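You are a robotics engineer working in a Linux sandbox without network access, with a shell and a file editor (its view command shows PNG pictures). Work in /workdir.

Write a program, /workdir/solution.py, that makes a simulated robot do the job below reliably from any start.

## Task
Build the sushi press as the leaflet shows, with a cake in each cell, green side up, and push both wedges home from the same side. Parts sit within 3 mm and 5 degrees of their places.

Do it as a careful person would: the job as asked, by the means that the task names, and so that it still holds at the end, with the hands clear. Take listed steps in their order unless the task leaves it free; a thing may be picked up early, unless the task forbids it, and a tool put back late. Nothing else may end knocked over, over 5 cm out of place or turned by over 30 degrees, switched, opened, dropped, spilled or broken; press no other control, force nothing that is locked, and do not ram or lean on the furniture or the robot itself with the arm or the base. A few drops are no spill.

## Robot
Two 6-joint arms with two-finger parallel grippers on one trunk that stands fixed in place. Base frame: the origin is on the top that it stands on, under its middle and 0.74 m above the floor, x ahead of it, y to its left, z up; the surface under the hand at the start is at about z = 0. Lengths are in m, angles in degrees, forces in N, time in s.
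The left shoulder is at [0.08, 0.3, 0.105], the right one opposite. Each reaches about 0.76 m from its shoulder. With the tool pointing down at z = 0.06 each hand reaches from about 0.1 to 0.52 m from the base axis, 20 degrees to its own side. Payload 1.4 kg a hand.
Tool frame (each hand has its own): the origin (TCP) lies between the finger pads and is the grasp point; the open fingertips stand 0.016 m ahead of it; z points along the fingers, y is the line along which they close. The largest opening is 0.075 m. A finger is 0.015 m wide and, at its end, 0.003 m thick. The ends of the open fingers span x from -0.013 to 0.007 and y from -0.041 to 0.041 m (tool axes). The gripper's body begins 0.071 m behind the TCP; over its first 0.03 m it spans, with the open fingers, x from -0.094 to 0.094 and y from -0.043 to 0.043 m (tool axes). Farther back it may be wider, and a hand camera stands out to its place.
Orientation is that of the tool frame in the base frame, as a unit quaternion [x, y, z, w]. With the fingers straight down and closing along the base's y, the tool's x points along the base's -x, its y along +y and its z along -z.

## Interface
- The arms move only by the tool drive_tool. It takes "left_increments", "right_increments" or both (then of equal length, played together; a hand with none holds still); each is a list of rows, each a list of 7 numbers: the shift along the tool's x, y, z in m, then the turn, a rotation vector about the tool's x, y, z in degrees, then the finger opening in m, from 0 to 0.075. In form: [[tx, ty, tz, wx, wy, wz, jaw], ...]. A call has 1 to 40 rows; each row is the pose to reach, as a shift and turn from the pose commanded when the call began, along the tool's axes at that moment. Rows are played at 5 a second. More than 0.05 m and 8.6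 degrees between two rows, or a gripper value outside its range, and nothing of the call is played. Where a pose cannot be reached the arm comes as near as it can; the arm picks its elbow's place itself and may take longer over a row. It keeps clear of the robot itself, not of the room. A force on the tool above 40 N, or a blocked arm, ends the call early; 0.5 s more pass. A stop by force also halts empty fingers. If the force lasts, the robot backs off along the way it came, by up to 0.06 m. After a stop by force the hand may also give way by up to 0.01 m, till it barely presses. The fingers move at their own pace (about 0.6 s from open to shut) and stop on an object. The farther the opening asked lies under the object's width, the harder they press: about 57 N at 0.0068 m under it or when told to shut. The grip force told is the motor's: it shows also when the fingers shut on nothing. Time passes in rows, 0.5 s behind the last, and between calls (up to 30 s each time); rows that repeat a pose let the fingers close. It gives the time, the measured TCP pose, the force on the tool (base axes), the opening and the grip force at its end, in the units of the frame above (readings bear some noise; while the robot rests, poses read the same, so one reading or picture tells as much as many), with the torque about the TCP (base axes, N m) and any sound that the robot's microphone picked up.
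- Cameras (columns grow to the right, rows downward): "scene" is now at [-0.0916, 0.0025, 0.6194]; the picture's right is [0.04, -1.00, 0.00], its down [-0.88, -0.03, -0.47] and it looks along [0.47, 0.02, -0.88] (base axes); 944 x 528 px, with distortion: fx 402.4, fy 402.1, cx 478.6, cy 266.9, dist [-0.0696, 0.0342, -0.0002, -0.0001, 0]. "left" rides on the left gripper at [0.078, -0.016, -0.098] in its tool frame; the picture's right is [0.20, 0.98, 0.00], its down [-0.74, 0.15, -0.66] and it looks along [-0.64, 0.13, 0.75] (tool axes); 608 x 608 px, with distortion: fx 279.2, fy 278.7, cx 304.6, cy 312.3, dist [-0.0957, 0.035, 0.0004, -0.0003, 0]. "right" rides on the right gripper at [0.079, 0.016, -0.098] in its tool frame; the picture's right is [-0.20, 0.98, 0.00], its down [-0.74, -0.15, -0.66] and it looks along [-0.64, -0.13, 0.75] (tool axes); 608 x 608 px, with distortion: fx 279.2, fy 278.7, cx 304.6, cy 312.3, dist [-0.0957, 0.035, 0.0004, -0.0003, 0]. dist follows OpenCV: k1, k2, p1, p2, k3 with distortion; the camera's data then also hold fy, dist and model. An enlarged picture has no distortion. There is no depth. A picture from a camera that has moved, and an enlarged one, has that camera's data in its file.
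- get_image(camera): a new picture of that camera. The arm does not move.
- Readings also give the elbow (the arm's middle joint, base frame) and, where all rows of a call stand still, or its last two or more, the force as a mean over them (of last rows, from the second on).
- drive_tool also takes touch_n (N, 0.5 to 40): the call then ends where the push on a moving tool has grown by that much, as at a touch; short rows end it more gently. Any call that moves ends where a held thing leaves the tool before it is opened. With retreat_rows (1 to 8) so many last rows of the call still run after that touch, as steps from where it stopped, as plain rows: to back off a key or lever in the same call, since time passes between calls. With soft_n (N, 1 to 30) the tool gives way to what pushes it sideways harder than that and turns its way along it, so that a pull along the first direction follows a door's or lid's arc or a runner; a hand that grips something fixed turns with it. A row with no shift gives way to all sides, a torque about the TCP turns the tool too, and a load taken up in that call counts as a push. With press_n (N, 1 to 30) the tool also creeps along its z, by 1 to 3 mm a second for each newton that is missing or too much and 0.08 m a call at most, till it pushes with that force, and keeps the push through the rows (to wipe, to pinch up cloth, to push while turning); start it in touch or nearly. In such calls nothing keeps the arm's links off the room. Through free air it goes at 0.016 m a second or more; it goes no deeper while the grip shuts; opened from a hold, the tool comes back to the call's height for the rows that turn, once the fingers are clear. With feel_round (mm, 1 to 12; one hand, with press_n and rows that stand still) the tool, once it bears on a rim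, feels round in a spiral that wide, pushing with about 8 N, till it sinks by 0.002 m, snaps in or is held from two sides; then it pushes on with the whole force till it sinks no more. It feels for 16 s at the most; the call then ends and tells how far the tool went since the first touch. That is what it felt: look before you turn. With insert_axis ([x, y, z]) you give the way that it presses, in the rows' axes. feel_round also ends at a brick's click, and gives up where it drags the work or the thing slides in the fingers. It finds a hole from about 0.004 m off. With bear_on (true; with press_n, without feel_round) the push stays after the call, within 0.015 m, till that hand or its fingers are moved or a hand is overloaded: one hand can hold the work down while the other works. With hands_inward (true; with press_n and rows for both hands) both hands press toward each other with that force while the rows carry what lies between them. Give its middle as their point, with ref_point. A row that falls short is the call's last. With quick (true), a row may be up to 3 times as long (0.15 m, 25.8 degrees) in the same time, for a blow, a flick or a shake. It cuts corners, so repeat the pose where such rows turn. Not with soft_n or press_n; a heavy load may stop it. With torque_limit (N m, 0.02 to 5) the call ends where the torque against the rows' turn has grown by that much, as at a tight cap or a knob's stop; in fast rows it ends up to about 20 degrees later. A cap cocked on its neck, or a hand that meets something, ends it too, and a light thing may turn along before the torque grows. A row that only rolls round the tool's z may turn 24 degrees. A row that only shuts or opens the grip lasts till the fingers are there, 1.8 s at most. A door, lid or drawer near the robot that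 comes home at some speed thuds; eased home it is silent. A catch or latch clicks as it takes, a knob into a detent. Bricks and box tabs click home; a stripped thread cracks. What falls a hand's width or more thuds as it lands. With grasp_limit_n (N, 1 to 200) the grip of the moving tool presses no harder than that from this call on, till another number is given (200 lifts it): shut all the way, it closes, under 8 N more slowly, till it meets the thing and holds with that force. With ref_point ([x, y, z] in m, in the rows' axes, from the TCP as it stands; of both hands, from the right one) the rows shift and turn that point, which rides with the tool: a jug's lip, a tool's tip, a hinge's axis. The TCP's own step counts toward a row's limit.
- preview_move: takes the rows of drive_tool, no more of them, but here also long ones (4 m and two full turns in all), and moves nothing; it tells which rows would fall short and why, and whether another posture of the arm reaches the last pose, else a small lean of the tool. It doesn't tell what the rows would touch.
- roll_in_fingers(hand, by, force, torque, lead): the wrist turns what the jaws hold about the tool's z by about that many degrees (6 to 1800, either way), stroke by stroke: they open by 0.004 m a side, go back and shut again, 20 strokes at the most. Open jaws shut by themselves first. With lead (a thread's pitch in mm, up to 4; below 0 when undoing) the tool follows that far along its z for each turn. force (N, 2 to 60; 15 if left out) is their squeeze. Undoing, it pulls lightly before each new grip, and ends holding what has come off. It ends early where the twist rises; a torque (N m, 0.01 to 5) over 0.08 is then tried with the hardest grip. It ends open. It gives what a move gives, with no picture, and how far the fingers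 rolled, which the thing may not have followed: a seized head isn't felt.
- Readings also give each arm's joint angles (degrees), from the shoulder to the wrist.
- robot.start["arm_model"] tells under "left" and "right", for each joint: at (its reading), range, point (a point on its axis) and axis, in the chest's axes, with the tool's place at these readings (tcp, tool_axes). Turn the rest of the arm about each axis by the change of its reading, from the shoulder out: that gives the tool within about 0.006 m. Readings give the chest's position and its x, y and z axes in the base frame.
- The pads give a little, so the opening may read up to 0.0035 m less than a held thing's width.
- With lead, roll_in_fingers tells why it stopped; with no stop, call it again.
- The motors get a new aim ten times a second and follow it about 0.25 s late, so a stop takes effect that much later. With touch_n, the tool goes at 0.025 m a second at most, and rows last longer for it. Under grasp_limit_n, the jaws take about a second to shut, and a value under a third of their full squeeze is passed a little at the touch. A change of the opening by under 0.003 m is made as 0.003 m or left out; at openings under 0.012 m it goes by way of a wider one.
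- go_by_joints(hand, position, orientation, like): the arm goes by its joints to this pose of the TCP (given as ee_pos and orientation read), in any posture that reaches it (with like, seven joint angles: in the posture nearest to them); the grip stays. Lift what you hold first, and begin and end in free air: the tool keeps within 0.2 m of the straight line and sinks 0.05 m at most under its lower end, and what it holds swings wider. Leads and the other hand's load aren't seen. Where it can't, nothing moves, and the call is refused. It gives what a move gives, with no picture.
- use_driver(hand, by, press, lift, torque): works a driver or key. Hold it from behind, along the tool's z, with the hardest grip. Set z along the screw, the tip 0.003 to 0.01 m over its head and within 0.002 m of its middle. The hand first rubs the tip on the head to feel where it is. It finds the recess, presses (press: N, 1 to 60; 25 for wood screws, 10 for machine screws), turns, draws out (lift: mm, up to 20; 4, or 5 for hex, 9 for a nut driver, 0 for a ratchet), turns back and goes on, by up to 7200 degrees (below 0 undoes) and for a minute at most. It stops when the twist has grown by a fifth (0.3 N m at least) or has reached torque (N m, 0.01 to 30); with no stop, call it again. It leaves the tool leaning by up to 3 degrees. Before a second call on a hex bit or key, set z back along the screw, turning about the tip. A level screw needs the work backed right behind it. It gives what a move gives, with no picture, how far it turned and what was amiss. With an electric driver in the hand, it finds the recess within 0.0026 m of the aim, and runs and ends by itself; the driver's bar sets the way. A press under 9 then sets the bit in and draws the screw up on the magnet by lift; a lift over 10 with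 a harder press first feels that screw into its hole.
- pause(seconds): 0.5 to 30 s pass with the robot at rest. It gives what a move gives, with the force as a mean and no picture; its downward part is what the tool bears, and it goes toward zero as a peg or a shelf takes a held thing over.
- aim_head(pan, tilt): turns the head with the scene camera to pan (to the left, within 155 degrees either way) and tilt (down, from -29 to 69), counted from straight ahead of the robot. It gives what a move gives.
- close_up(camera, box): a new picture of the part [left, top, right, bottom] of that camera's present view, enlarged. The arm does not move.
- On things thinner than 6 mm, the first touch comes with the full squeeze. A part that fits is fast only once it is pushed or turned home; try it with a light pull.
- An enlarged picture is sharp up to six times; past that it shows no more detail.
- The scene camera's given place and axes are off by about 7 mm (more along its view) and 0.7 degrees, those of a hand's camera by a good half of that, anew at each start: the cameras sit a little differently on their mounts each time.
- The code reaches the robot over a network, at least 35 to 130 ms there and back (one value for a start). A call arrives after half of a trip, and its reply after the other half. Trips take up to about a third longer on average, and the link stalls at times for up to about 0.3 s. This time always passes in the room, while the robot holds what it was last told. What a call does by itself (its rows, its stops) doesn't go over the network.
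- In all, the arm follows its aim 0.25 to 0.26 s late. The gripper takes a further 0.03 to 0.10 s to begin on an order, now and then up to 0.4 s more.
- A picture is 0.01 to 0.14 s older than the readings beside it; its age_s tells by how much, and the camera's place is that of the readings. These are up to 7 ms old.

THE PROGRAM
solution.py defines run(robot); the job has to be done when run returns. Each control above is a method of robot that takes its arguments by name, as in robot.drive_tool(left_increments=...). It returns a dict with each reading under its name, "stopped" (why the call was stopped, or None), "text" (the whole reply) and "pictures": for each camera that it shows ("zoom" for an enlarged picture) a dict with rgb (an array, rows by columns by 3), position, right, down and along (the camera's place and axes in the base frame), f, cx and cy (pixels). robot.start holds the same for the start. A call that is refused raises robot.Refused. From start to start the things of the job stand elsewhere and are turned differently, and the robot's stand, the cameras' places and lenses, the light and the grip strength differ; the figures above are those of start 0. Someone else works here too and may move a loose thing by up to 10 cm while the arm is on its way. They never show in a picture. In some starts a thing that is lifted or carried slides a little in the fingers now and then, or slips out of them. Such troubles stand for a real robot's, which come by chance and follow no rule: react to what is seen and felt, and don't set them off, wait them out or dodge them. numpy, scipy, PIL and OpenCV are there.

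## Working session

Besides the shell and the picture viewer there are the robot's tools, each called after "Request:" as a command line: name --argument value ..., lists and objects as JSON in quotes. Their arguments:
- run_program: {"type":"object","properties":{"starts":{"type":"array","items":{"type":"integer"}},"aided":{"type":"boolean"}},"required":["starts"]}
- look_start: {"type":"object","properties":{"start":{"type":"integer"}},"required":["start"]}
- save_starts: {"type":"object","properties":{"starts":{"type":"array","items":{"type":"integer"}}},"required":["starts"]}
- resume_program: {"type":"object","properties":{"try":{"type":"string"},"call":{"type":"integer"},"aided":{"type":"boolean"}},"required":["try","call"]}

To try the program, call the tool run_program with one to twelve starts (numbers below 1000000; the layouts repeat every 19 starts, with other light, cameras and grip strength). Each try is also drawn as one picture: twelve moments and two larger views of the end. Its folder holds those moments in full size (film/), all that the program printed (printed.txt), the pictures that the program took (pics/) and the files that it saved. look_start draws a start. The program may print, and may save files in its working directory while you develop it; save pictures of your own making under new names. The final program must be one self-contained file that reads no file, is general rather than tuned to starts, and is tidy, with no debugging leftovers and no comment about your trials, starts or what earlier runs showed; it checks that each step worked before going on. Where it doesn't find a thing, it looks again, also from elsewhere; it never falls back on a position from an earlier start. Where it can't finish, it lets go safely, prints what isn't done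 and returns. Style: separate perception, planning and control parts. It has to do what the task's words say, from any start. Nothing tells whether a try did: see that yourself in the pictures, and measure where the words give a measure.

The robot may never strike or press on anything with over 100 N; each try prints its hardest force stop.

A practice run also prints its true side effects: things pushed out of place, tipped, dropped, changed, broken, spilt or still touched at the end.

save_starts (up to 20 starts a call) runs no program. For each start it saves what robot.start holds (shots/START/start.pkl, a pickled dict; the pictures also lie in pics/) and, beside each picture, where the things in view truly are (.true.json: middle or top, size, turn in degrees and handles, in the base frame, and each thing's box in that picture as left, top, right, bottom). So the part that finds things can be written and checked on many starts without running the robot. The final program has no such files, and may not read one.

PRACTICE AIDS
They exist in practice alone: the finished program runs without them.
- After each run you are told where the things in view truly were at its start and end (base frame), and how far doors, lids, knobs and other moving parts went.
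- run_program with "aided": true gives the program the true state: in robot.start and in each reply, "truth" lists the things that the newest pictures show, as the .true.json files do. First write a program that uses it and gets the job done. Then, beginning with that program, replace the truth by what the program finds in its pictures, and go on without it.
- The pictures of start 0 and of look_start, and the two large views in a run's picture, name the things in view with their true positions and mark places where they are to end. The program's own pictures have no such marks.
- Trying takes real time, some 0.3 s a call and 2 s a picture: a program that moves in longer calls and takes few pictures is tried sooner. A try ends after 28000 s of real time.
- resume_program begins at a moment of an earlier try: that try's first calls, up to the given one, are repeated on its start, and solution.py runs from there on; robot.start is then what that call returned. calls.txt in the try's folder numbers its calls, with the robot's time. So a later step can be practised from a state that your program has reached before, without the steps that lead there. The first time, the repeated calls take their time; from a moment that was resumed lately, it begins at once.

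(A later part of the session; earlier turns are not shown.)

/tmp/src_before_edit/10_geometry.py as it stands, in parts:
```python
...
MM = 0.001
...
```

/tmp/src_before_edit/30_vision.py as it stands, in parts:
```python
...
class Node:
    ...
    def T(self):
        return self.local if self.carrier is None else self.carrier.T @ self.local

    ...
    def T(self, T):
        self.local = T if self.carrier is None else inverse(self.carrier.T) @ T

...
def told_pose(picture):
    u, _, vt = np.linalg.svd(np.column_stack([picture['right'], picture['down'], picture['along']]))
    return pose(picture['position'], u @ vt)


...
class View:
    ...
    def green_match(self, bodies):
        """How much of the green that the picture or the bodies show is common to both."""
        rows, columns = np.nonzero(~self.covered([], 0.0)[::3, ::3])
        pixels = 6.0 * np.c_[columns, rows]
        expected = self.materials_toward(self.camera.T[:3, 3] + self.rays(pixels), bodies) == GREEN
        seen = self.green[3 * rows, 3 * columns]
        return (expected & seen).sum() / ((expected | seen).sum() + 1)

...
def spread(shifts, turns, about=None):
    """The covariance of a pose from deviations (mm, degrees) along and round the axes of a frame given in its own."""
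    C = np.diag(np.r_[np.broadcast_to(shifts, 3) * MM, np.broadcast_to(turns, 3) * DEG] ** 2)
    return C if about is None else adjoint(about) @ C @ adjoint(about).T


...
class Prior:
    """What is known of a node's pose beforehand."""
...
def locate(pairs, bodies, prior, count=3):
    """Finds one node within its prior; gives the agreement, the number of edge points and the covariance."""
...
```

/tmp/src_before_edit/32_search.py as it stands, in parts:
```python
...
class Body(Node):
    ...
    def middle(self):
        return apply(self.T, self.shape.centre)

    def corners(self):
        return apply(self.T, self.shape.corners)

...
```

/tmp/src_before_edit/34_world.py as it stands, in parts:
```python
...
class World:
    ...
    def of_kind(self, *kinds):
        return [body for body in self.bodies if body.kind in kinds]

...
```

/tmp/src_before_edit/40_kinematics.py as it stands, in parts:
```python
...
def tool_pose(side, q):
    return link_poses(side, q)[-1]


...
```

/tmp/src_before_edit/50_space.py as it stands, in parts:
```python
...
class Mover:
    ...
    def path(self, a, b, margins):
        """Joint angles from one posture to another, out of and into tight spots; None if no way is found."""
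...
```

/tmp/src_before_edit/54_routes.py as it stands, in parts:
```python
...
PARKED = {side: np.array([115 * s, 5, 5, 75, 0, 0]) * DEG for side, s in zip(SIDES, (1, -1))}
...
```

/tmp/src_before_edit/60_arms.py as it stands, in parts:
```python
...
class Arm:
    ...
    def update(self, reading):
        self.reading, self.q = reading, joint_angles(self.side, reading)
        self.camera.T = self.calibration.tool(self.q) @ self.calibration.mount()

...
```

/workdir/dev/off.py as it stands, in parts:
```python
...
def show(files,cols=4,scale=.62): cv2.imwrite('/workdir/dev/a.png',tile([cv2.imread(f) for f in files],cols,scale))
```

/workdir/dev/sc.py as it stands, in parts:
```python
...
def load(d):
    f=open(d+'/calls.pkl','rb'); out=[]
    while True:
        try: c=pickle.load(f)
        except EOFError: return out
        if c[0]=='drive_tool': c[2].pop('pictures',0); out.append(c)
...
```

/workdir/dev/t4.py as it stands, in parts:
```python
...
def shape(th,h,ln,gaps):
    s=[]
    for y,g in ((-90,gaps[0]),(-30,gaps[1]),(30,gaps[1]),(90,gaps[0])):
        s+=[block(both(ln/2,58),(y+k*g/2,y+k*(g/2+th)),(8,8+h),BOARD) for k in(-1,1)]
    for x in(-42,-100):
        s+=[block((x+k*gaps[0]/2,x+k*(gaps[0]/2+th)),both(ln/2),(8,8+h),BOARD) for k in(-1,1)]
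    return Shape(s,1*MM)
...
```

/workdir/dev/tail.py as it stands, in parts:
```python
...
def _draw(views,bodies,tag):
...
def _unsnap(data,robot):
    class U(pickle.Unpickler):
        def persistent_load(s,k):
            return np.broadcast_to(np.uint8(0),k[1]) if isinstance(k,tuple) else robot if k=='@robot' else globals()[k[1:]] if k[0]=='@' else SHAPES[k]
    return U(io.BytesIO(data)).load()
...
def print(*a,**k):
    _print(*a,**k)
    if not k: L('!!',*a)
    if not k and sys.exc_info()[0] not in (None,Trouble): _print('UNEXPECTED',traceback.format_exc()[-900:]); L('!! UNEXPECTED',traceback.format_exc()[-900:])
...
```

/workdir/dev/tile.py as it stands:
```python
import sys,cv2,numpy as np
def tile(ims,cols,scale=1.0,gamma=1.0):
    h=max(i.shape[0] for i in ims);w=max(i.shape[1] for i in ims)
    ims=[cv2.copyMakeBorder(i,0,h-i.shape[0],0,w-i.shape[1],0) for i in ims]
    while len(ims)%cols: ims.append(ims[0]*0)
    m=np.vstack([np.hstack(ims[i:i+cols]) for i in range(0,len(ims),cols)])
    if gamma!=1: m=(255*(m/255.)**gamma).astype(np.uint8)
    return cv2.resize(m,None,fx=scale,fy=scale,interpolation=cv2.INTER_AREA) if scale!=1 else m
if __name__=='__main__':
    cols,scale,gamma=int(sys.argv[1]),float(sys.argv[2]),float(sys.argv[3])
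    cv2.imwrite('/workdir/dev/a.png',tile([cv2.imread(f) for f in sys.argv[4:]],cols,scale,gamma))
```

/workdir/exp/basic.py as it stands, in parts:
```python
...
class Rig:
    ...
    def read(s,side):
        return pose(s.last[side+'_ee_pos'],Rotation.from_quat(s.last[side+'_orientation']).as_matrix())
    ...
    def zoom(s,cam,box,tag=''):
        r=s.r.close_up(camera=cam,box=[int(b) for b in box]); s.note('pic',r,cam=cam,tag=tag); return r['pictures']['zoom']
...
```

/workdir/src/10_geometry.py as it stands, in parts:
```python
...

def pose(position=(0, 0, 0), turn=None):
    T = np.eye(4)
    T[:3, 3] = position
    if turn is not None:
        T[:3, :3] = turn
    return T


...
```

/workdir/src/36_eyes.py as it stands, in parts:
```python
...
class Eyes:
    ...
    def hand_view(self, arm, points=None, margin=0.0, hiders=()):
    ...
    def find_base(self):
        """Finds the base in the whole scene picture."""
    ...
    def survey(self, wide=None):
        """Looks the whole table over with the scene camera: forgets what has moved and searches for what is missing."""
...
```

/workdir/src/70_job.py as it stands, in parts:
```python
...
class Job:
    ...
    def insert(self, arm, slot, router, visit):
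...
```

```bash
cd /workdir && cat > dev/fin.py <<'E'
# replay the first survey of a final-build run from its pics
exec(open('/workdir/dev/off.py').read())
import json
def fpic(d,n):
    p=json.load(open('%s/pics/%03d_zoom.json'%(d,n))); p['rgb']=cv2.imread('%s/pics/%03d_zoom.png'%(d,n))[...,::-1].copy(); return p
def first_survey(d,start,first=8):
    class R:
        Refused=KeyError
        def __init__(s): s.start=pickle.load(open('/workdir/shots/%d/start.pkl'%start,'rb')); s.n=first-1
        def close_up(s,**kw): s.n+=1; return {'pictures':{'zoom':fpic(d,s.n)}}
    job=_Job(R())
    for side,arm in job.arms.items(): arm.update(tool_pose(side,PARKED[side]))
    _truth[0]=json.load(open('/workdir/shots/%d/pics/000_scene.true.json'%start))
    if isinstance(_truth[0],dict): _truth[0]=next(v for v in _truth[0].values() if isinstance(v,list))
    return job
E
cat > /tmp/t.py <<'E'
exec(open('/workdir/dev/fin.py').read())
job=first_survey('/workdir/runs/065_start112',112)
_ex=examine
def examine(body,score,*a):
    m=body.middle(); b=_ex(body,score,*a)
    if b.kind=='cake': print('examine',m/MM,'score %.2f agr %.2f q %.2f'%(score,b.agreement,b.quality),b.middle()/MM,'up',b.T[2,:3],file=sys.stdout)
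    return b
wide=job.eyes.find_base(); job.eyes.survey(wide)
show(sorted(glob.glob('ov/*survey*')),2,.68)
E
python /tmp/t.py 2>&1 | tail -40
```

```text
examine [ 133.1 -236.3   14.8] score 0.81 agr 0.68 q 0.70 [ 133.8 -231.2   18. ] up [-0.1  0.   1. ]
examine [ 206.5 -127.1   14.8] score 0.80 agr 0.74 q 0.75 [ 205.4 -127.4   14.6] up [-0. -0.  1.]
examine [ 135.3 -231.3   14.8] score 0.76 agr 0.67 q 0.68 [ 134.7 -230.5   17.1] up [-0.1 -0.   1. ]
examine [ 423.5 -232.7   22.8] score 0.75 agr 0.78 q 0.76 [ 423.2 -226.6   23. ] up [ 0. -0.  1.]
examine [ 422.8 -226.3   22.8] score 0.69 agr 0.77 q 0.74 [ 423.1 -226.6   23. ] up [-0.  0.  1.]
examine [ 208.6 -122.6   14.8] score 0.68 agr 0.75 q 0.72 [ 205.3 -127.4   14.7] up [-0. -0.  1.]
examine [ 431.5 -234.1   30.3] score 0.63 agr 0.58 q 0.58 [ 432.2 -230.5   34.6] up [0.2 1.  0. ]
examine [ 434.  -234.4   32.6] score 0.61 agr 0.56 q 0.57 [ 432.4 -230.2   34.5] up [0.2 1.  0. ]
examine [ 441.5 -232.7   24.6] score 0.59 agr 0.58 q 0.57 [ 431.6 -230.3   35.5] up [0.2 1.  0. ]
examine [204.5 -86.9  14.8] score 0.49 agr 0.13 q 0.22 [203.4 -87.2  14.8] up [ 0.  0. -1.]
examine [208.9 -78.6  14.8] score 0.45 agr 0.14 q 0.22 [207.5 -78.   14.8] up [ 0.  0. -1.]
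examine [211.2 -80.   24.6] score 0.41 agr 0.06 q 0.15 [211.5 -78.3  24.6] up [-0.  1. -0.]
  36    0 #0   survey: missing {} cam [-1.4 -0.8 -0.  -0.5  0.1 -0.1]
  36    0 #0       base        q0.66 [322.4 -38.3  70.2] tilt 0 err [-5.6 -2.3  0.2] yaw -90/-89 tilt 0/0
  36    0 #0       mould board q0.66 [321.5 263.7   4. ] tilt 0 err [-3.5 -2.3 -4. ] yaw 178/-91 tilt 0/0
  36    0 #0       cake board  q0.50 [ 308.4 -344.8    4. ] tilt 0 err [-6.6 -2.8  0. ] yaw 90/-90 tilt 0/0
  36    0 #0       leaflet     q0.00 [559.6 -23.9 134.5] tilt 1 
  36    0 #0       cake        q0.76 [ 422.7 -230.1   22.4] tilt 1 err [-5.3 -3.1 -0.6] yaw 79/-101 tilt 1/0
  36    0 #0       cake        q0.75 [ 203.4 -130.6   14.7] tilt 0 err [-5.6 -1.6 -0.3] yaw 133/133 tilt 0/0
  36    0 #0       long wall   q0.75 [279.7 265.   29.8] tilt 0 err [-3.3 -2.  -0.2] yaw 88/-91 tilt 0/0
  36    0 #0       long wall   q0.73 [221.7 266.6  29.9] tilt 0 err [-3.3 -1.4 -0.1] yaw 88/-91 tilt 0/0
  36    0 #0       bar         q0.71 [ 308.3 -453.4   14.6] tilt 0 err [-6.7 -3.4 -0.4] yaw -0/0 tilt 0/0
  36    0 #0       cake        q0.70 [ 133.4 -235.3   16. ] tilt 8 err [-4.6 -3.3 -3. ] yaw 149/-30 tilt 8/8
  36    0 #0       lid         q0.63 [ 286.8 -306.6   27.2] tilt 0 err [-6.2 -2.6  0.2] yaw 90/-90 tilt 0/0
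  36    0 #0       end wall    q0.80 [436.9 367.1  28.3] tilt 1 err [-5.1 -3.9  1.3] yaw 118/118 tilt 1/0
  36    0 #0       end wall    q0.75 [299.8 439.9   4.9] tilt 90 err [-3.2 -2.1 -0.1] yaw -144/-144 tilt 90/90
  36    0 #0       divider     q0.71 [380.8 292.3  26.3] tilt 0 err [-3.2 -1.7 -0.7] yaw 178/-1 tilt 0/0
  36    0 #0       divider     q0.71 [379.1 232.2  26.6] tilt 0 err [-3.9 -1.8 -0.4] yaw 178/-1 tilt 0/0
  36    0 #0       wedge       q0.68 [ 458.1 -356.9   18.4] tilt 2 err [-6.9 -2.9  0.4] yaw -152/-152 tilt 2/0
  36    0 #0       wedge       q0.64 [ 281.9 -518.4    9.8] tilt 1 err [-7.1 -3.4 -0.2] yaw -105/-106 tilt 1/0
```

```bash
cd /workdir && cat > /tmp/t2.py <<'E'
import json,glob,numpy as np,cv2,sys
sys.path.insert(0,'dev')
from tile import tile
d='runs/065_start112/pics'; P=np.array([.138,-.232,.019]); out=[]
for f in sorted(glob.glob(d+'/*zoom.json')):
    p=json.load(open(f)); r=P-p['position']; z=r@p['along']
    if p['position'][2]>.6 or z<0.02: continue
    u,v=p['f']*(r@p['right'])/z+p['cx'],p['f']*(r@p['down'])/z+p['cy']
    im=cv2.imread(f[:-4]+'png')
    if 0<u<im.shape[1] and 0<v<im.shape[0] and z<.3:
        print(f[-13:-10],'z %.2f f %.0f'%(z,p['f']),int(u),int(v),end='; '); cv2.putText(im,f[-13:-10],(5,30),0,1,(0,255,255),2); out.append(im)
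cv2.imwrite('dev/a.png',tile(out[:16],4,.5))
E
python /tmp/t2.py
```

```text
031 z 0.19 f 260 0 416; 048 z 0.30 f 270 383 471; 227 z 0.29 f 760 432 256; 376 z 0.21 f 260 153 337; 421 z 0.14 f 746 244 408; 422 z 0.14 f 260 289 234; 440 z 0.14 f 755 241 408; 441 z 0.14 f 260 293 237; 461 z 0.15 f 758 242 410; 462 z 0.15 f 260 290 235; 481 z 0.17 f 260 277 161; 553 z 0.20 f 260 256 217; 629 z 0.19 f 260 260 214; 648 z 0.29 f 260 113 414; 715 z 0.18 f 260 255 212; 731 z 0.21 f 260 15 376; 784 z 0.19 f 260 248 206; 864 z 0.17 f 260 252 205; 878 z 0.26 f 260 73 374; 930 z 0.20 f 260 252 206; 971 z 0.29 f 260 51 64; 
```

View /workdir/dev/a.png

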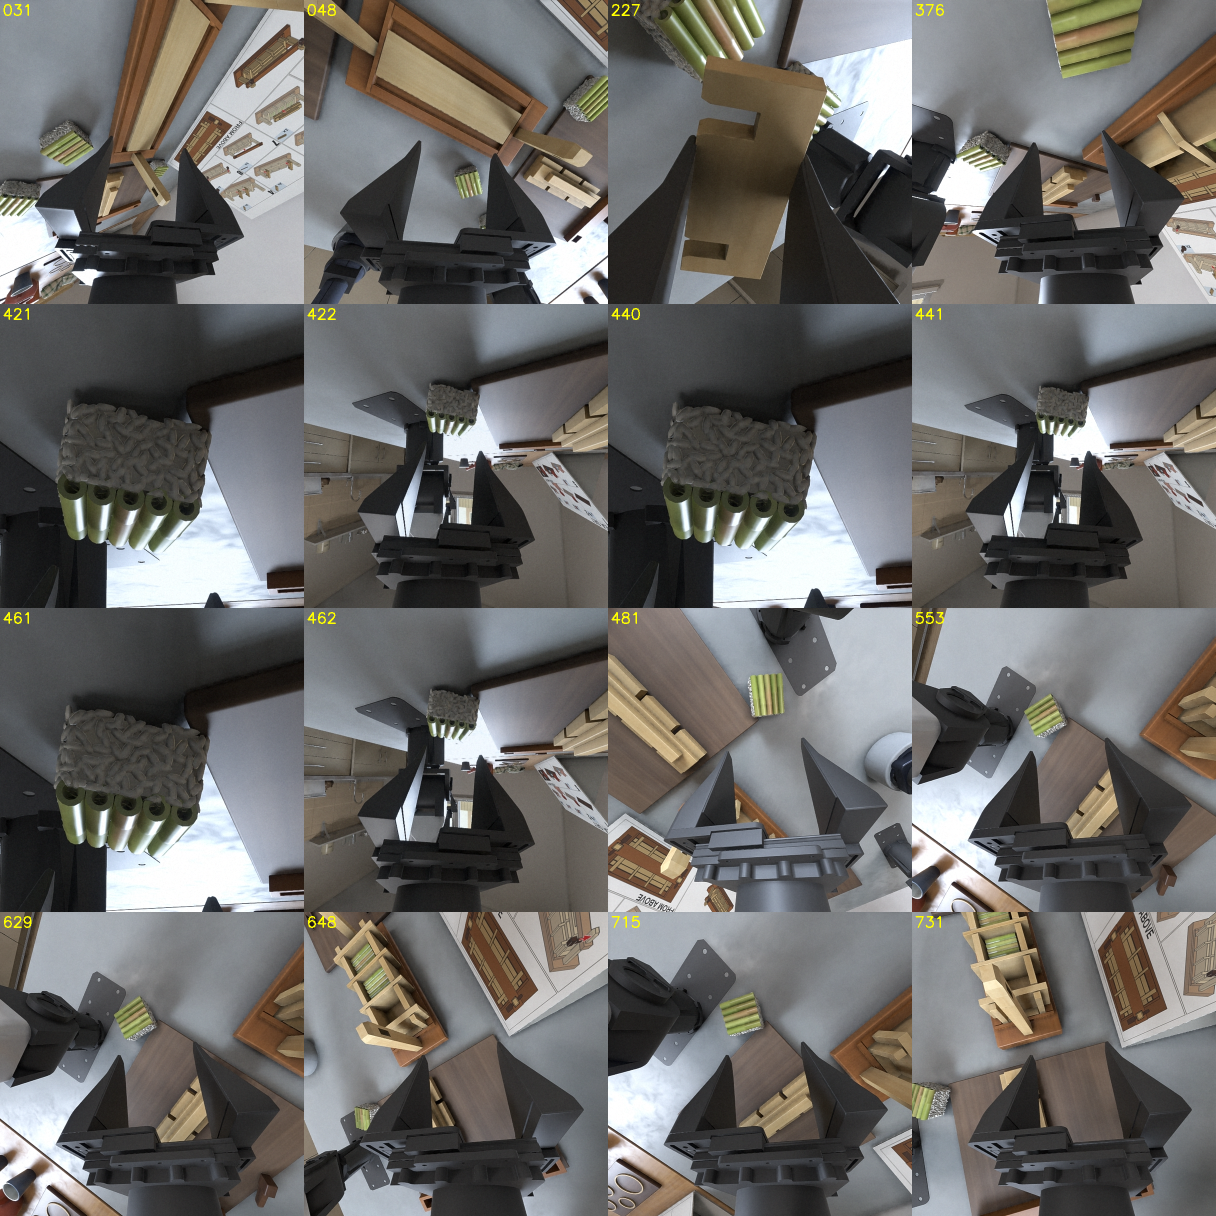

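```bash
cd /workdir && sed -n 1,330p src/30_vision.py
```

```text
# ======================================================================================
# Perception: pictures, and fitting shapes to their edges
# ======================================================================================
class Node:
    """Something whose pose is estimated: a camera, or a body with a shape. It may ride on another node."""

    def __init__(self, local, shape=None, carrier=None):
        self.local, self.shape, self.carrier = local, shape, carrier

    @property
    def T(self):
        return self.local if self.carrier is None else self.carrier.T @ self.local

    @T.setter
    def T(self, T):
        self.local = T if self.carrier is None else inverse(self.carrier.T) @ T

    def ride_on(self, carrier):
        T = self.T
        self.carrier = carrier
        self.T = T


def told_pose(picture):
    u, _, vt = np.linalg.svd(np.column_stack([picture['right'], picture['down'], picture['along']]))
    return pose(picture['position'], u @ vt)


# Colour of each material against the table's: mean, deviation and correlations of log(R/G), log(G/B) and log(G).
# Pale wood looks warmer in the shade of other wood.
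COLOURS = ((PALE, 1.0, (0.16, 0.30, 0.05), (0.027, 0.038, 0.27), (0.84, -0.65, -0.49)),
           (PALE, 0.3, (0.26, 0.44, -0.4), (0.04, 0.07, 0.35), (0.8, -0.55, -0.55)),
           (ORANGE, 1.0, (0.40, 0.44, -0.53), (0.05, 0.08, 0.27), (0.87, -0.22, -0.2)),
           (DARK, 1.0, (0.29, 0.22, -0.9), (0.062, 0.087, 0.33), (0.91, -0.61, -0.63)),
           (BOARD, 1.0, (0.18, 0.14, -0.61), (0.028, 0.039, 0.24), (0.82, -0.53, -0.53)),
           (GREEN, 1.0, (0.0, 0.49, 0.02), (0.046, 0.1, 0.18), (-0.23, -0.29, -0.37)),
           (GREEN, 0.2, (0.05, 0.68, -0.6), (0.05, 0.13, 0.35), (0.0, -0.3, -0.4)),
           (RICE, 1.0, (0.045, 0.067, -0.1), (0.037, 0.051, 0.3), (0.91, -0.65, -0.71)),
           (TABLE, 1.0, (0.0, 0.0, -0.05), (0.018, 0.02, 0.17), (0.67, -0.45, -0.4)))
BOARD_TINT = np.exp(np.array([0.18, 0, -0.14]) - 0.61)
MISTAKEN_FOR = {OTHER: dict.fromkeys(range(8), 1.0), PALE: {RICE: 0.3}, ORANGE: {DARK: 0.7, BOARD: 0.4},
                DARK: {ORANGE: 0.6, BOARD: 0.6, OTHER: 0.4}, BOARD: {DARK: 0.6, RICE: 0.4}, GREEN: {PALE: 0.4},
                RICE: {TABLE: 0.9, OTHER: 0.5}, TABLE: {RICE: 0.9}}
LIKENESS = np.array([[1.0 if a == b else MISTAKEN_FOR[a].get(b, 0.0) for b in range(8)] for a in range(8)], np.float32)
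# How little the colour of a polished material says in a camera that may face the window.
GLOSS = np.array([{DARK: 0.55, ORANGE: 0.25}.get(material, 0.0) for material in range(8)])


def material_chances(rgb, white):
    """For each pixel, the chance of each material. An overexposed red or green may be brighter than it reads."""
    logs = np.log((rgb + 4) / (white + 4)).astype(np.float32)
    features = logs @ np.array([[1, 0, 0], [-1, 1, 1], [0, -1, 0]], np.float32)
    clipped = (rgb > (242, 242, 999)) & (rgb[..., 2:] < 228)
    density = np.zeros(rgb.shape[:-1] + (8,), np.float32)
    density[..., OTHER] = 2.0
    for material, weight, mean, deviation, (a, b, c) in COLOURS:
        covariance = np.outer(deviation, deviation) * [[1, a, b], [a, 1, c], [b, c, 1]]
        root = np.linalg.inv(np.linalg.cholesky(covariance + np.diag([0.01, 0.01, 0.1]) ** 2))
        errors = features - np.float32(mean)
        least = -0.8 * np.broadcast_to(np.float32(deviation), errors.shape)
        errors[clipped] = np.maximum(errors[clipped], least[clipped])
        squares = ((errors @ root.T.astype(np.float32)) ** 2).sum(-1)
        density[..., material] += weight * np.linalg.det(root) * (1 + squares / 4) ** -3.5
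    return density / density.sum(-1, keepdims=True)


NEAREST = 0.02


def cut_at_camera(corners):
    """Corners for the part of a convex solid that lies well in front of the camera."""
    front, back = corners[corners[:, 2] > NEAREST, None], corners[corners[:, 2] <= NEAREST]
    cuts = back + (front - back) * (NEAREST - back[:, 2:]) / (front[..., 2:] - back[:, 2:])
    return np.vstack([front[:, 0], cuts.reshape(-1, 3)])


class View:
    """An enlarged picture, the camera node that took it, and the parts of the robot that hid things in it."""

    def __init__(self, picture, camera, screens, slack, glare=False):
        self.camera, self.screens, self.slack, self.glare = camera, list(screens), slack, glare
        self.focal = np.full(2, float(picture['f']))
        self.middle = np.array([picture['cx'], picture['cy']], float) - 0.5
        self.rgb = np.ascontiguousarray(picture['rgb'][..., :3])
        self.size = np.array(self.rgb.shape[1::-1])
        self.smooth = cv2.GaussianBlur(self.rgb.astype(np.float32), (0, 0), 0.7)
        self.coarse = cv2.GaussianBlur(self.smooth, (0, 0), 0.8)[::2, ::2]
        self.white = self.chances = self.likeness = self.green = None

    def table_colour(self):
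        """The table's colour: the least warm of the larger areas in front of the robot. None if too little shows."""
        rows, columns = np.indices(self.coarse.shape[:2])
        spots = self.on_level(2 * np.stack([columns, rows], -1), 0.0)
        near = (np.abs(spots[..., 0] - 0.27) < 0.2) & (np.abs(spots[..., 1]) < 0.4) & ~self.covered([], 10 * MM)
        colours = self.coarse[near & (self.coarse[..., 1] > 50)]
        if len(colours) < 2000:
            return None
        warmth = np.log(colours[:, 0] / np.maximum(colours[:, 2], 1))
        return np.median(colours[warmth < np.percentile(warmth, 10) + 0.12], axis=0)

    def classify(self, white, bodies):
        """Tells the materials by their colour against the table's; on a board, dark wood against the board's."""
        self.white, self.chances = white, material_chances(self.coarse, white)
        parts = [body for body in bodies if body.kind not in BOARDS]
        for board in (body for body in bodies if body.kind in BOARDS):
            area = self.covered([board], 0.0) & ~self.covered([], 0.0)
            bare = self.coarse[area & ~self.covered(parts, 2 * MM)] if area.any() else []
            if len(bare) > 500:
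                own = material_chances(self.coarse[area], np.median(bare, axis=0) / BOARD_TINT)
                brown, dark = self.chances[area][:, [BOARD, DARK]].sum(1), own[:, DARK] / (own[:, DARK] + own[:, BOARD])
                self.chances[area, BOARD], self.chances[area, DARK] = brown * (1 - dark), brown * dark
        self.likeness = self.chances @ LIKENESS.T
        self.green = (np.log((self.coarse + 4) / (white + 4)) @ (-1, 1.5, -0.5) > 0.12) & (self.coarse[..., 0] < 245)

    def look_up(self, layers, pixels, which):
        columns = np.clip((pixels[..., 0] * 0.5 + 0.5).astype(int), 0, layers.shape[1] - 1)
        rows = np.clip((pixels[..., 1] * 0.5 + 0.5).astype(int), 0, layers.shape[0] - 1)
        return layers[rows, columns, which]

    def covered(self, bodies, margin):
        """The coarse pixels that the robot or these bodies cover."""
        mask, back = np.zeros(self.coarse.shape[:2], np.uint8), inverse(self.camera.T)
        for node, grow in [(b, margin) for b in bodies] + [(s, margin + self.slack) for s in self.screens]:
            for solid in node.shape.solids:
                local = apply(back @ node.T, solid.corners)
                if local[:, 2].max() > NEAREST:
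                    local = cut_at_camera(local)
                    outline = cv2.convexHull(np.clip(self.pixels(local) / 2, -2e4, 2e4).round().astype(np.int32))
                    cv2.fillConvexPoly(mask, outline, 1)
                    cv2.polylines(mask, [outline], True, 1,
                                  int(np.clip(grow * self.focal[0] / local[:, 2].mean(), 1, 100)))
        return mask > 0

    def pixels(self, local):
        return local[..., :2] / np.maximum(local[..., 2:], 1e-3) * self.focal + self.middle

    def project(self, points):
        return self.pixels(apply(inverse(self.camera.T), points))

    def inside(self, pixels, border=3):
        return ((pixels > border) & (pixels < self.size - 1 - border)).all(-1)

    def shows(self, body):
        return self.inside(self.project(apply(body.T, body.shape.points[::8]))).any()

    def rays(self, pixels):
        flat = (np.asarray(pixels, float) - self.middle) / self.focal
        return np.concatenate([flat, np.ones_like(flat[..., :1])], -1) @ self.camera.T[:3, :3].T

    def on_level(self, pixels, height):
        rays, eye = self.rays(pixels), self.camera.T[:3, 3]
        return eye + rays * ((height - eye[2]) / np.minimum(rays[..., 2:], -1e-3))

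    def unhidden(self, points, bodies):
        eye = self.camera.T[:3, 3]
        seen = in_sight(eye, points, bodies, -0.1 * MM)
        seen[seen] = in_sight(eye, points[seen], self.screens, self.slack)
        return seen

    def materials_toward(self, points, bodies):
        """The material of the first body that each ray through the points meets."""
        nearest, materials = np.full(len(points), np.inf), np.full(len(points), TABLE)
        for body in in_the_way(bodies, self.camera.T[:3, 3], points):
            share, which = body.shape.entry(body.T, self.camera.T[:3, 3], points)
            materials = np.where(share < nearest, body.shape.materials[which], materials)
            nearest = np.minimum(share, nearest)
        return materials

    def green_match(self, bodies):
        """How much of the green that the picture or the bodies show is common to both."""
        rows, columns = np.nonzero(~self.covered([], 0.0)[::3, ::3])
        pixels = 6.0 * np.c_[columns, rows]
        expected = self.materials_toward(self.camera.T[:3, 3] + self.rays(pixels), bodies) == GREEN
        seen = self.green[3 * rows, 3 * columns]
        return (expected & seen).sum() / ((expected | seen).sum() + 1)

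    def grain_of(self, cake):
        """The points of a cake's rice that show here, in its own frame, and the pattern of its grains at them."""
        rows, columns = np.nonzero(~self.covered([], 2 * MM)[::2, ::2])
        eye, rays = self.camera.T[:3, 3], self.rays(4.0 * np.c_[columns, rows])
        reach, which = cake.shape.entry(cake.T, eye, eye + rays)
        rice = np.isfinite(reach) & (cake.shape.materials[which] == RICE)
        points = apply(inverse(cake.T), eye + rays[rice] * reach[rice, None])
        return (points, self._grains(cake, points, np.zeros((1, 2)))[0]) if rice.sum() > 100 else None

    def grain_match(self, cake):
        """How well the grains once seen on a cake show again at its pose, give or take a millimetre."""
        if cake.grain is None:
            return 0.0
        points, pattern = cake.grain
        shifts = np.array(list(itertools.product(np.arange(-2, 3) / 2, repeat=2)))
        return float((self._grains(cake, points, shifts) @ pattern).max())

    def _grains(self, cake, points, shifts):
        grey = np.log(self.smooth.mean(-1) + 4)
        scale = self.focal[0] * MM / np.linalg.norm(cake.middle() - self.camera.T[:3, 3])
        fine, broad = (cv2.GaussianBlur(grey, (0, 0), width * scale) for width in (0.4, 1.3))
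        patterns = np.tanh(sample(fine - broad, self.project(apply(cake.T, points)) + scale * shifts[:, None]) / 0.04)
        patterns -= patterns.mean(1, keepdims=True)
        return patterns / (np.linalg.norm(patterns, axis=1, keepdims=True) + 1e-6)


def in_the_way(nodes, eye, points):
    """The nodes that the rays from the eye through the points may meet."""
    if not len(points) or not nodes:
        return []
    rays = (points - eye) / np.linalg.norm(points - eye, axis=1, keepdims=True)
    centres = np.array([apply(node.T, node.shape.centre) for node in nodes]) - eye
    reach = np.array([node.shape.radius for node in nodes]) + 6 * MM
    met = (centres ** 2).sum(1) - np.maximum((rays @ centres.T).max(0), 0) ** 2 < reach ** 2
    return [node for node, near in zip(nodes, met) if near]


def in_sight(eye, points, nodes, grow):
    """Which points the nodes, grown by that much, leave in sight of the eye."""
    seen = np.ones(len(points), bool)
    for node in in_the_way(nodes, eye, points):
        seen[seen] = node.shape.entry(node.T, eye, points[seen], grow)[0] > 1
    return seen


def sample(image, pixels):
    grid = pixels.reshape(len(pixels), -1, 2).astype(np.float32)
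    values = cv2.remap(image, grid, None, cv2.INTER_LINEAR, borderMode=cv2.BORDER_REPLICATE)
    return values.reshape(*pixels.shape[:-1], *image.shape[2:])


EDGE_RADIUS = 0.6 * MM


class Trace:
    """The visible edge points of one body in one view, and the picture's edges near them."""

    def __init__(self, view, body, bodies, most=700):
        self.view, self.body = view, body
        shape, T = body.shape, inverse(view.camera.T) @ body.T
        local = apply(T, shape.points)
        rays = local / np.linalg.norm(local, axis=1, keepdims=True)
        facing = -np.einsum('nki,ni->nk', shape.normals @ T[:3, :3].T, rays)
        end_on = np.abs(((shape.tangents @ T[:3, :3].T) * rays).sum(1)) > 0.97
        shown = (facing.max(1) > 0) & ~end_on & ~(shape.blunt & (facing.min(1) > 0))
        keep = np.nonzero((local[:, 2] > NEAREST) & view.inside(view.pixels(local)) & shown)[0]
        keep = keep[::max(1, len(keep) // (2 * most))]
        keep = keep[view.unhidden(apply(body.T, shape.points[keep]), bodies)]
        self.index = keep[::max(1, round(len(keep) / most))]
        self.facing = facing[self.index]
        self.points = self._rounded(rays[self.index] @ T[:3, :3])
        self.grain = float(np.clip(0.35 * MM * view.focal[0] / np.median(local[:, 2]), 1.0, 2.5))
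        if len(self.index):
            self._expect(bodies)

    def _rounded(self, rays):
        """Where the edges show, as they are a little rounded: outlines where the rays graze them, creases midway."""
        shape = self.body.shape
        normals, tangents = shape.normals[self.index], shape.tangents[self.index]
        outward, grazed = normals.sum(1), np.cross(tangents, rays)
        shown = np.where(self.facing.min(1, keepdims=True) < 0,
                         grazed * (grazed * outward).sum(1, keepdims=True), outward)
        shown /= np.linalg.norm(shown, axis=1, keepdims=True) + 1e-12
        axis = outward / np.maximum(1 + (normals[:, 0] * normals[:, 1]).sum(1, keepdims=True), 0.5)
        return shape.points[self.index] + EDGE_RADIUS * shape.convex[self.index, None] * (shown - axis)

    def _frame(self):
        """Each point's pixel, the edge's direction there and its pixels to the mm."""
        view, T = self.view, inverse(self.view.camera.T) @ self.body.T
        origin = view.pixels(apply(T, self.points))
        along = view.pixels(apply(T, self.points + MM * self.body.shape.tangents[self.index])) - origin
        scale = np.linalg.norm(along, axis=1, keepdims=True)
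        return origin, along / scale, scale

    def _expect(self, bodies):
        """What should show on the inner and on the outer side of each point."""
        view, shape, rows = self.view, self.body.shape, np.arange(len(self.index))
        origin, along, _ = self._frame()
        front, across = self.facing.argmax(1), along[:, ::-1] * (1, -1)
        inward = view.project(apply(self.body.T, self.points + MM * shape.flanks[self.index, front])) - origin
        self.inward = np.sign((inward * across).sum(1))
        self.inner = shape.flank_materials[self.index][rows, front]
        beside = view.camera.T[:3, 3] + view.rays(origin - 3 * self.inward[:, None] * across)
        self.alike = view.materials_toward(beside, bodies) == self.inner

    def _colour_weights(self, grid):
        """How well the colours on both sides of each place across the edge suit it."""
        step, material = 3 * self.inward[:, None, None] * self.across[:, None], self.inner[:, None]
        inner = self.view.look_up(self.view.likeness, grid + step, material)
        outer = np.where(self.alike[:, None], self.view.look_up(self.view.likeness, grid - step, material),
                         1 - 0.85 * self.view.look_up(self.view.chances, grid - step, material))
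        least = 0.15 + self.view.glare * GLOSS[material]
        return least + (1 - least) * inner * outer

    def measure(self, reach):
        """Looks across each edge point, that many pixels both ways."""
        view = self.view
        self.origin, along, scale = self._frame()
        self.across = along[:, ::-1] * (1, -1)
        steps = np.arange(-reach - 2, reach + 3)
        grid = self.origin[:, None] + steps[:, None] * self.across[:, None]
        aside = (np.clip(0.8 * scale, 1.0, 3.0) * along)[:, None]
        rows = [sample(view.smooth, grid + k * aside) for k in (-1, 0, 1)]
        profile = sum(rows) / 3
        slope = np.linalg.norm(profile[:, 2:] - profile[:, :-2], axis=2) / 2
        drift = np.linalg.norm(rows[2] - rows[0], axis=2)[:, 1:-1] / (2 * np.linalg.norm(aside, axis=2))
        contrast = np.maximum(slope - drift, 0) / (profile[:, 1:-1].mean(2) + 40)
        before, here, after = slope[:, :-2], slope[:, 1:-1], slope[:, 2:]
        strength = np.where((here >= before) & (here > after), contrast[:, 1:-1], 0)
        self.strength = strength ** 2 / (strength ** 2 + 0.025 ** 2) * self._colour_weights(grid[:, 2:-2])
        self.offsets = steps[2:-2] + np.clip((after - before) / np.maximum(2 * (2 * here - before - after), 1e-6),
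                                             -0.5, 0.5)
        best = np.argsort(-self.strength, axis=1)[:, :6]
        self.peak_strength = np.take_along_axis(self.strength, best, 1)
        self.peak_offsets = np.take_along_axis(self.offsets, best, 1)

    def linearise(self):
        """How far each point has moved across its edge, and how that changes with the pose of each node concerned."""
        view, body = self.view, self.body
        T = inverse(view.camera.T) @ body.T
        local = apply(T, self.points)
        gone = ((view.pixels(local) - self.origin) * self.across).sum(1)
        g = self.across * view.focal / local[:, 2:]
        g = np.c_[g, -(g * local[:, :2]).sum(1) / local[:, 2]]
        h = g @ T[:3, :3]
        slopes = {body: np.c_[h, np.cross(self.points, h)], view.camera: -np.c_[g, np.cross(local, g)]}
        if body.carrier is not None:
            slopes[body.carrier] = slopes.get(body.carrier, 0) + slopes[body] @ adjoint(inverse(body.local))
        return gone, slopes

    def weights(self):
        """What each point counts. The edges of a cake's stalks may show one upon another, and then count once."""
```

```bash
cd /workdir && grep -n "failed_grips" src/*.py; grep -n "def choose_part" -A32 src/5*.py | cut -d- -f3-; grep -n "def viewpoints" -A28 src/50_space.py | cut -d- -f2-
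```

```text
src/32_search.py:24:    rested, failed_grips, thickness, grain = (), (), 0.0, None
src/54_routes.py:63:        for T in body.failed_grips:
src/70_job.py:166:        body.failed_grips += (grip.T,)
src/70_job.py:193:        body.failed_grips = body.failed_grips[:-1]
src/70_job.py:268:        body.failed_grips = body.failed_grips[:-1]
src/54_routes.py:321:def choose_part(world, calibrations, slot):
    """The router of the best loose part for the slot, and the visit that takes it; None if none can be taken."""
    bodies = [body for body in world.loose() if body.kind == slot.kind]
    bodies = [body for body in bodies if world.on_press(body)] or bodies
    slots = [slot] + [s for s in world.slots if s.kind == slot.kind and s is not slot and not s.body]
    routers = [[Router(world, calibrations, body, s) for s in slots] for body in bodies]
    guesses = [[router.guess() for router in row] for row in routers]
    order = sorted(itertools.permutations(range(len(bodies))),
                   key=lambda p: sum(guesses[i][k] for k, i in enumerate(p)))
    for router in dict.fromkeys(routers[p[0]][0] for p in order if p):
        best = router.direct(router.body.T)
        if best[0] > 2.5 * RELAY_PRICE:
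            best = cheapest(best, router.by_relay())
        visit = cheapest(best, by_handover(router, best[0]))[1]
        if visit is None or visit.cost > 3.5:
            rival = router.improvise()
            visit = rival if rival and (visit is None or rival.cost < visit.cost - 1) else visit
        if visit:
            return router, visit
    return None


def wedge_squeeze(world, calibrations, slot, further=0.0):
    """The visit in which one finger bears on a post's back while the other pushes the wedge to its depth, or further.

    The opening then sets the depth, which the arm alone could not do as finely. The hand stands a little
    short, so that the finger behind the post is sure to touch it.
    """
    base, visits = world.base.T, []
    home, away, space = base @ slot.local, 30 * MM * Z, Space(world.obstacles(without=slot.body))
    for lean, price in ((12, 0), (9, 1), (16, 1)):
        along, closing = apply(turn(X, lean * DEG), np.array([-Z, Y]))
        tip = np.array([slot.local[0, 3], POST_HALF[1] * MM, POST_SHOULDER * MM]) + 8 * MM * along
182:    def viewpoints(self, target, reaches, hiders, count):
        """Free postures in which the hand's camera sees a point, above the fingers in its picture."""
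        angles = VIEWPOINT_DRAWS.uniform((-180, 125, -180), (180, 178, 180), (3000, 3))
        cameras = np.tile(np.eye(4), (len(angles), 1, 1))
        cameras[:, :3, :3] = Rotation.from_euler('ZYZ', angles, degrees=True).as_matrix()
        cameras[:, :3, 3] = target - cameras[:, :3, 2] * VIEWPOINT_DRAWS.uniform(*reaches, (len(angles), 1))
        qs = self.calibration.rough_joints(cameras @ turn(X, -20 * DEG) @ inverse(self.mount))
        fit = joint_margin(qs) > 6 * DEG
        good = (q for q, T in zip(qs[fit], cameras[fit])
                if in_sight(T[:3, 3], target[None], hiders, 0.0)[0] and self.is_free(q, 26 * MM))
        return list(itertools.islice(good, count))


def travel(a, b):
    """About how far the hand's farthest point goes between two postures."""
    return float(np.linalg.norm((b - a) * (0.5, 0.45, 0.4, 0.27, 0.2, 0.16))) + 1e-9


def branch(node):
    return [node[0]] + (branch(node[1]) if node[1] else [])
```

```bash
cd /workdir && sed -n 50,85p src/54_routes.py; cat > /tmp/t.py <<'E'
exec(open('/workdir/dev/fin.py').read())
d='/workdir/runs/065_start112'
job=first_survey(d,112)
if os.path.exists('/tmp/j112.pkl'): job=_unsnap(open('/tmp/j112.pkl','rb').read(),job.rig.robot); _job[0]=job
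else:
    _log=open('/dev/null','w'); job.eyes.survey(job.eyes.find_base()); b=io.BytesIO(); _P(b).dump(job); open('/tmp/j112.pkl','wb').write(b.getvalue()); _log=sys.stdout
w=job.world; cake=min(w.of_kind('cake'),key=lambda b:b.middle()[0]); T0=cake.T; e=job.eyes
for side in ('left','right'):
    arm=job.arms[side]; R=job.rig.robot
    if side=='left':
        for n in (23,24,30): 
            R.n=n-1; e.hand_view(arm)
print(e.whites)
for n in (421,422,440,461,481,553):
    arm=job.arms['left' if n<500 else 'right']; R.n=n-1; cake.T=T0
    if n in (422,481,553): v=e.hand_view(arm)
    else: v=e.hand_view(arm,cake.corners(),22*MM)
    s=locate([(v,cake)],w.bodies,Prior(cake,spread(8,4)),8); print(n,s[:2],cake.middle()/MM,'green',v.green_match(w.bodies), np.linalg.norm(arm.camera.T[:3,3]-told_pose(fpic(d,n))[:3,3])); _draw([v],[cake],'x%d'%n)
show(sorted(glob.glob('ov/*x[0-9]*')),3,.68)
E
python /tmp/t.py 2>&1 | grep -v '!!' | tail -40
```

```text
    def __init__(self, side, grip, part, jaw, away, cost):
        self.side, self.grip, self.part, self.jaw, self.away, self.cost = side, grip, part, jaw, away, cost
        self.T, self.drop, self.taker = part @ grip.T, None, None


class Router:
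    """Chooses the arm and the grip that bring one part into a slot, if need be by way of a rest on the table."""

    def __init__(self, world, calibrations, body, slot):
        self.world, self.calibrations, self.body, self.slot = world, calibrations, body, slot
        self.grips, self.grip_poses = grips_of(body.kind)
        self.grip_costs = np.array([grip.cost for grip in self.grips])
        for T in body.failed_grips:
            self.grip_costs += 3 * np.exp(-np.linalg.norm((self.grip_poses - T) @ PAD[:, 3], axis=1) / (12 * MM))
            self.grip_costs += (self.grip_poses[:, :3, :3] * T[:3, :3]).sum(1).min(1) > math.cos(35 * DEG)
        obstacles = world.obstacles(without=body)
        self.spaces = {side: Space(obstacles + arm_nodes(calibrations[other], PARKED[other], WIDEST))
                       for side, other in OTHER_SIDE.items()}
        self.way = world.base.T[:3, :3] @ slot.way
        places, out = slot.poses(world.base, slot.drops[0]), (slot.clear - slot.drops[0]) * self.way
        self.seat_strains = {side: np.min([strain(calibrations[side], T @ self.grip_poses, out) for T in places], 0)
                             for side in SIDES}
        self.seats, self.onwards = {}, {}

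    def visit(self, side, grip, part, clearances, taking=False):
        """The best way for the open hand to and from a part, or None. A hand that takes it must keep clear of it."""
        calibration, T, options = self.calibrations[side], part @ grip.T, []
        q = calibration.rough_joints(T)
        for clearance in clearances:
            jaw = min(grip.width + 2 * clearance * MM, WIDEST)
            own = grip.own_gap(jaw, calibration.mount())
            if own < (TIGHTEST if taking else -1 * MM):
                continue
            mover = Mover(calibration, self.spaces[side], jaw)
            gap = mover.gap(q)
Traceback (most recent call last):
  File "/tmp/t.py", line 6, in <module>
    _log=open('/dev/null','w'); job.eyes.survey(job.eyes.find_base()); b=io.BytesIO(); _P(b).dump(job); open('/tmp/j112.pkl','wb').write(b.getvalue()); _log=sys.stdout
                                                                                       ~~~~~~~~~~^^^^^
AttributeError: Can't get local object 'first_survey.<locals>.R'
```

View /workdir/dev/a.png

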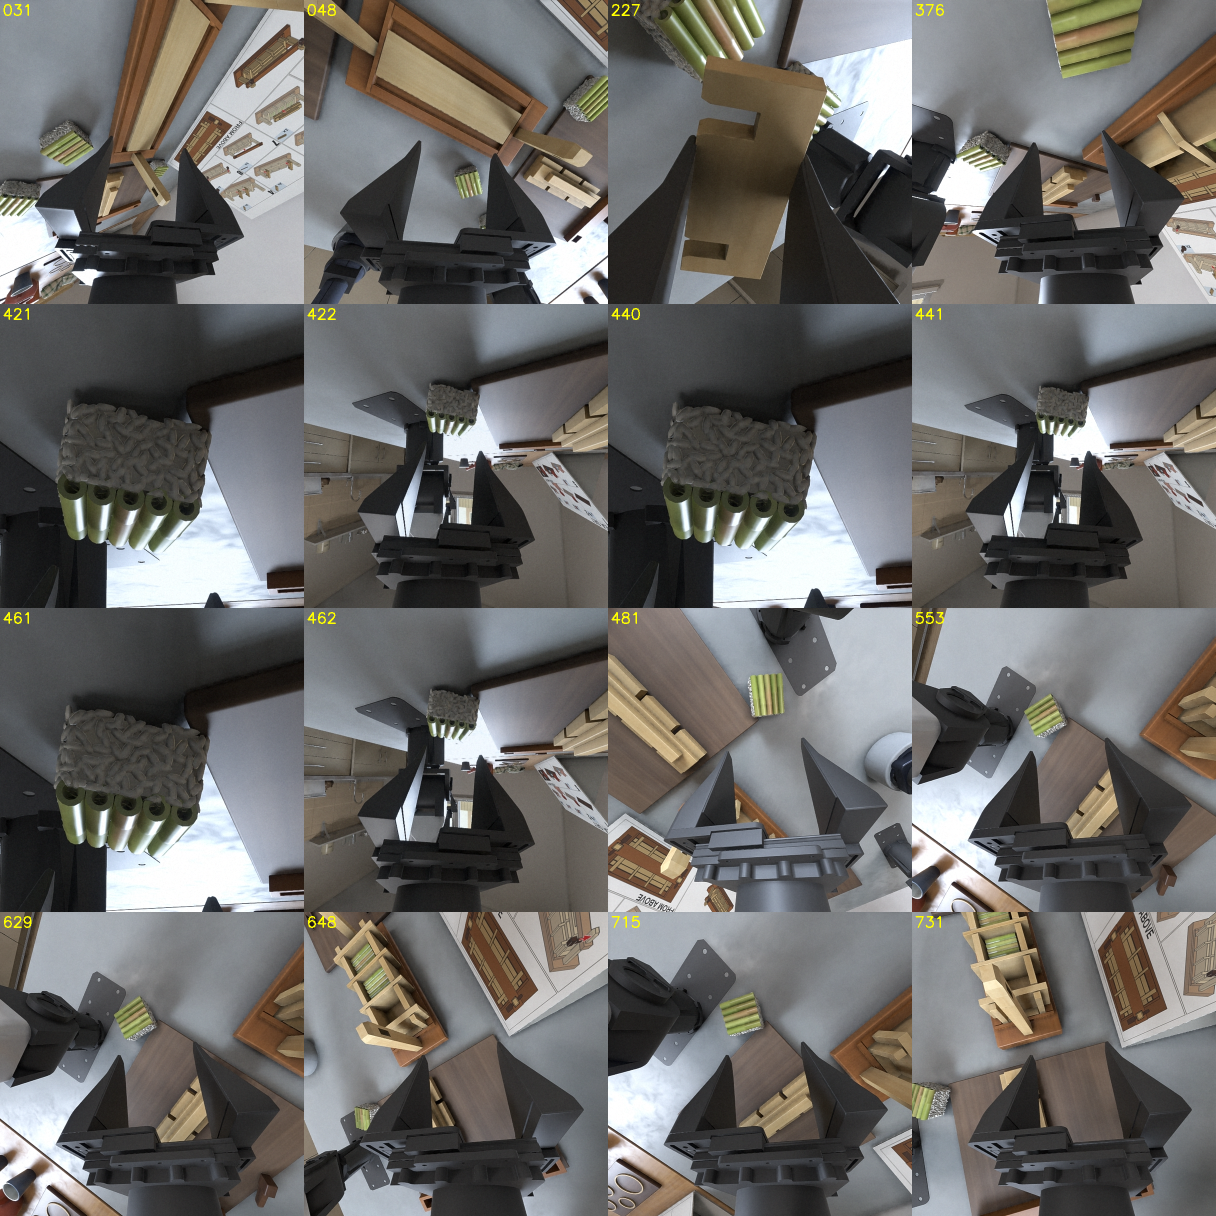

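```bash
cd /workdir && python - <<'E'
s=open('/tmp/t.py').read()
a=s.index("if os.path.exists"); b=s.index("w=job.world")
s=s[:a]+"_log=open('/dev/null','w'); job.eyes.survey(job.eyes.find_base()); _log=sys.stdout\n"+s[b:]
open('/tmp/t.py','w').write(s)
E
python /tmp/t.py 2>&1 | grep -v '!!' | tail -40
```

```text
{'scene': [array([127.5, 129. , 128.3], dtype=float32)], 'left': [array([142.3, 146.4, 153.2], dtype=float32)]}
Traceback (most recent call last):
  File "/tmp/t.py", line 15, in <module>
    else: v=e.hand_view(arm,cake.corners(),22*MM)
            ~~~~~~~~~~~^^^^^^^^^^^^^^^^^^^^^^^^^^
  File "/workdir/dev/tail.py", line 58, in g
    r=f(s,*a,**k)
  File "/workdir/src/36_eyes.py", line 93, in hand_view
    picture = self._picture(arm.side, arm.camera, points, margin)
  File "/workdir/src/36_eyes.py", line 67, in _picture
    box = [0, 0, *lens['rgb'].shape[1::-1]] if points is None else box_round(lens, camera.T, points, margin)
                                                                   ~~~~~~~~~^^^^^^^^^^^^^^^^^^^^^^^^^^^^^^^^
  File "/workdir/src/36_eyes.py", line 21, in box_round
    return [int(v) for v in np.r_[corner, corner + span]]
            ~~~^^^
ValueError: cannot convert float NaN to integer
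```

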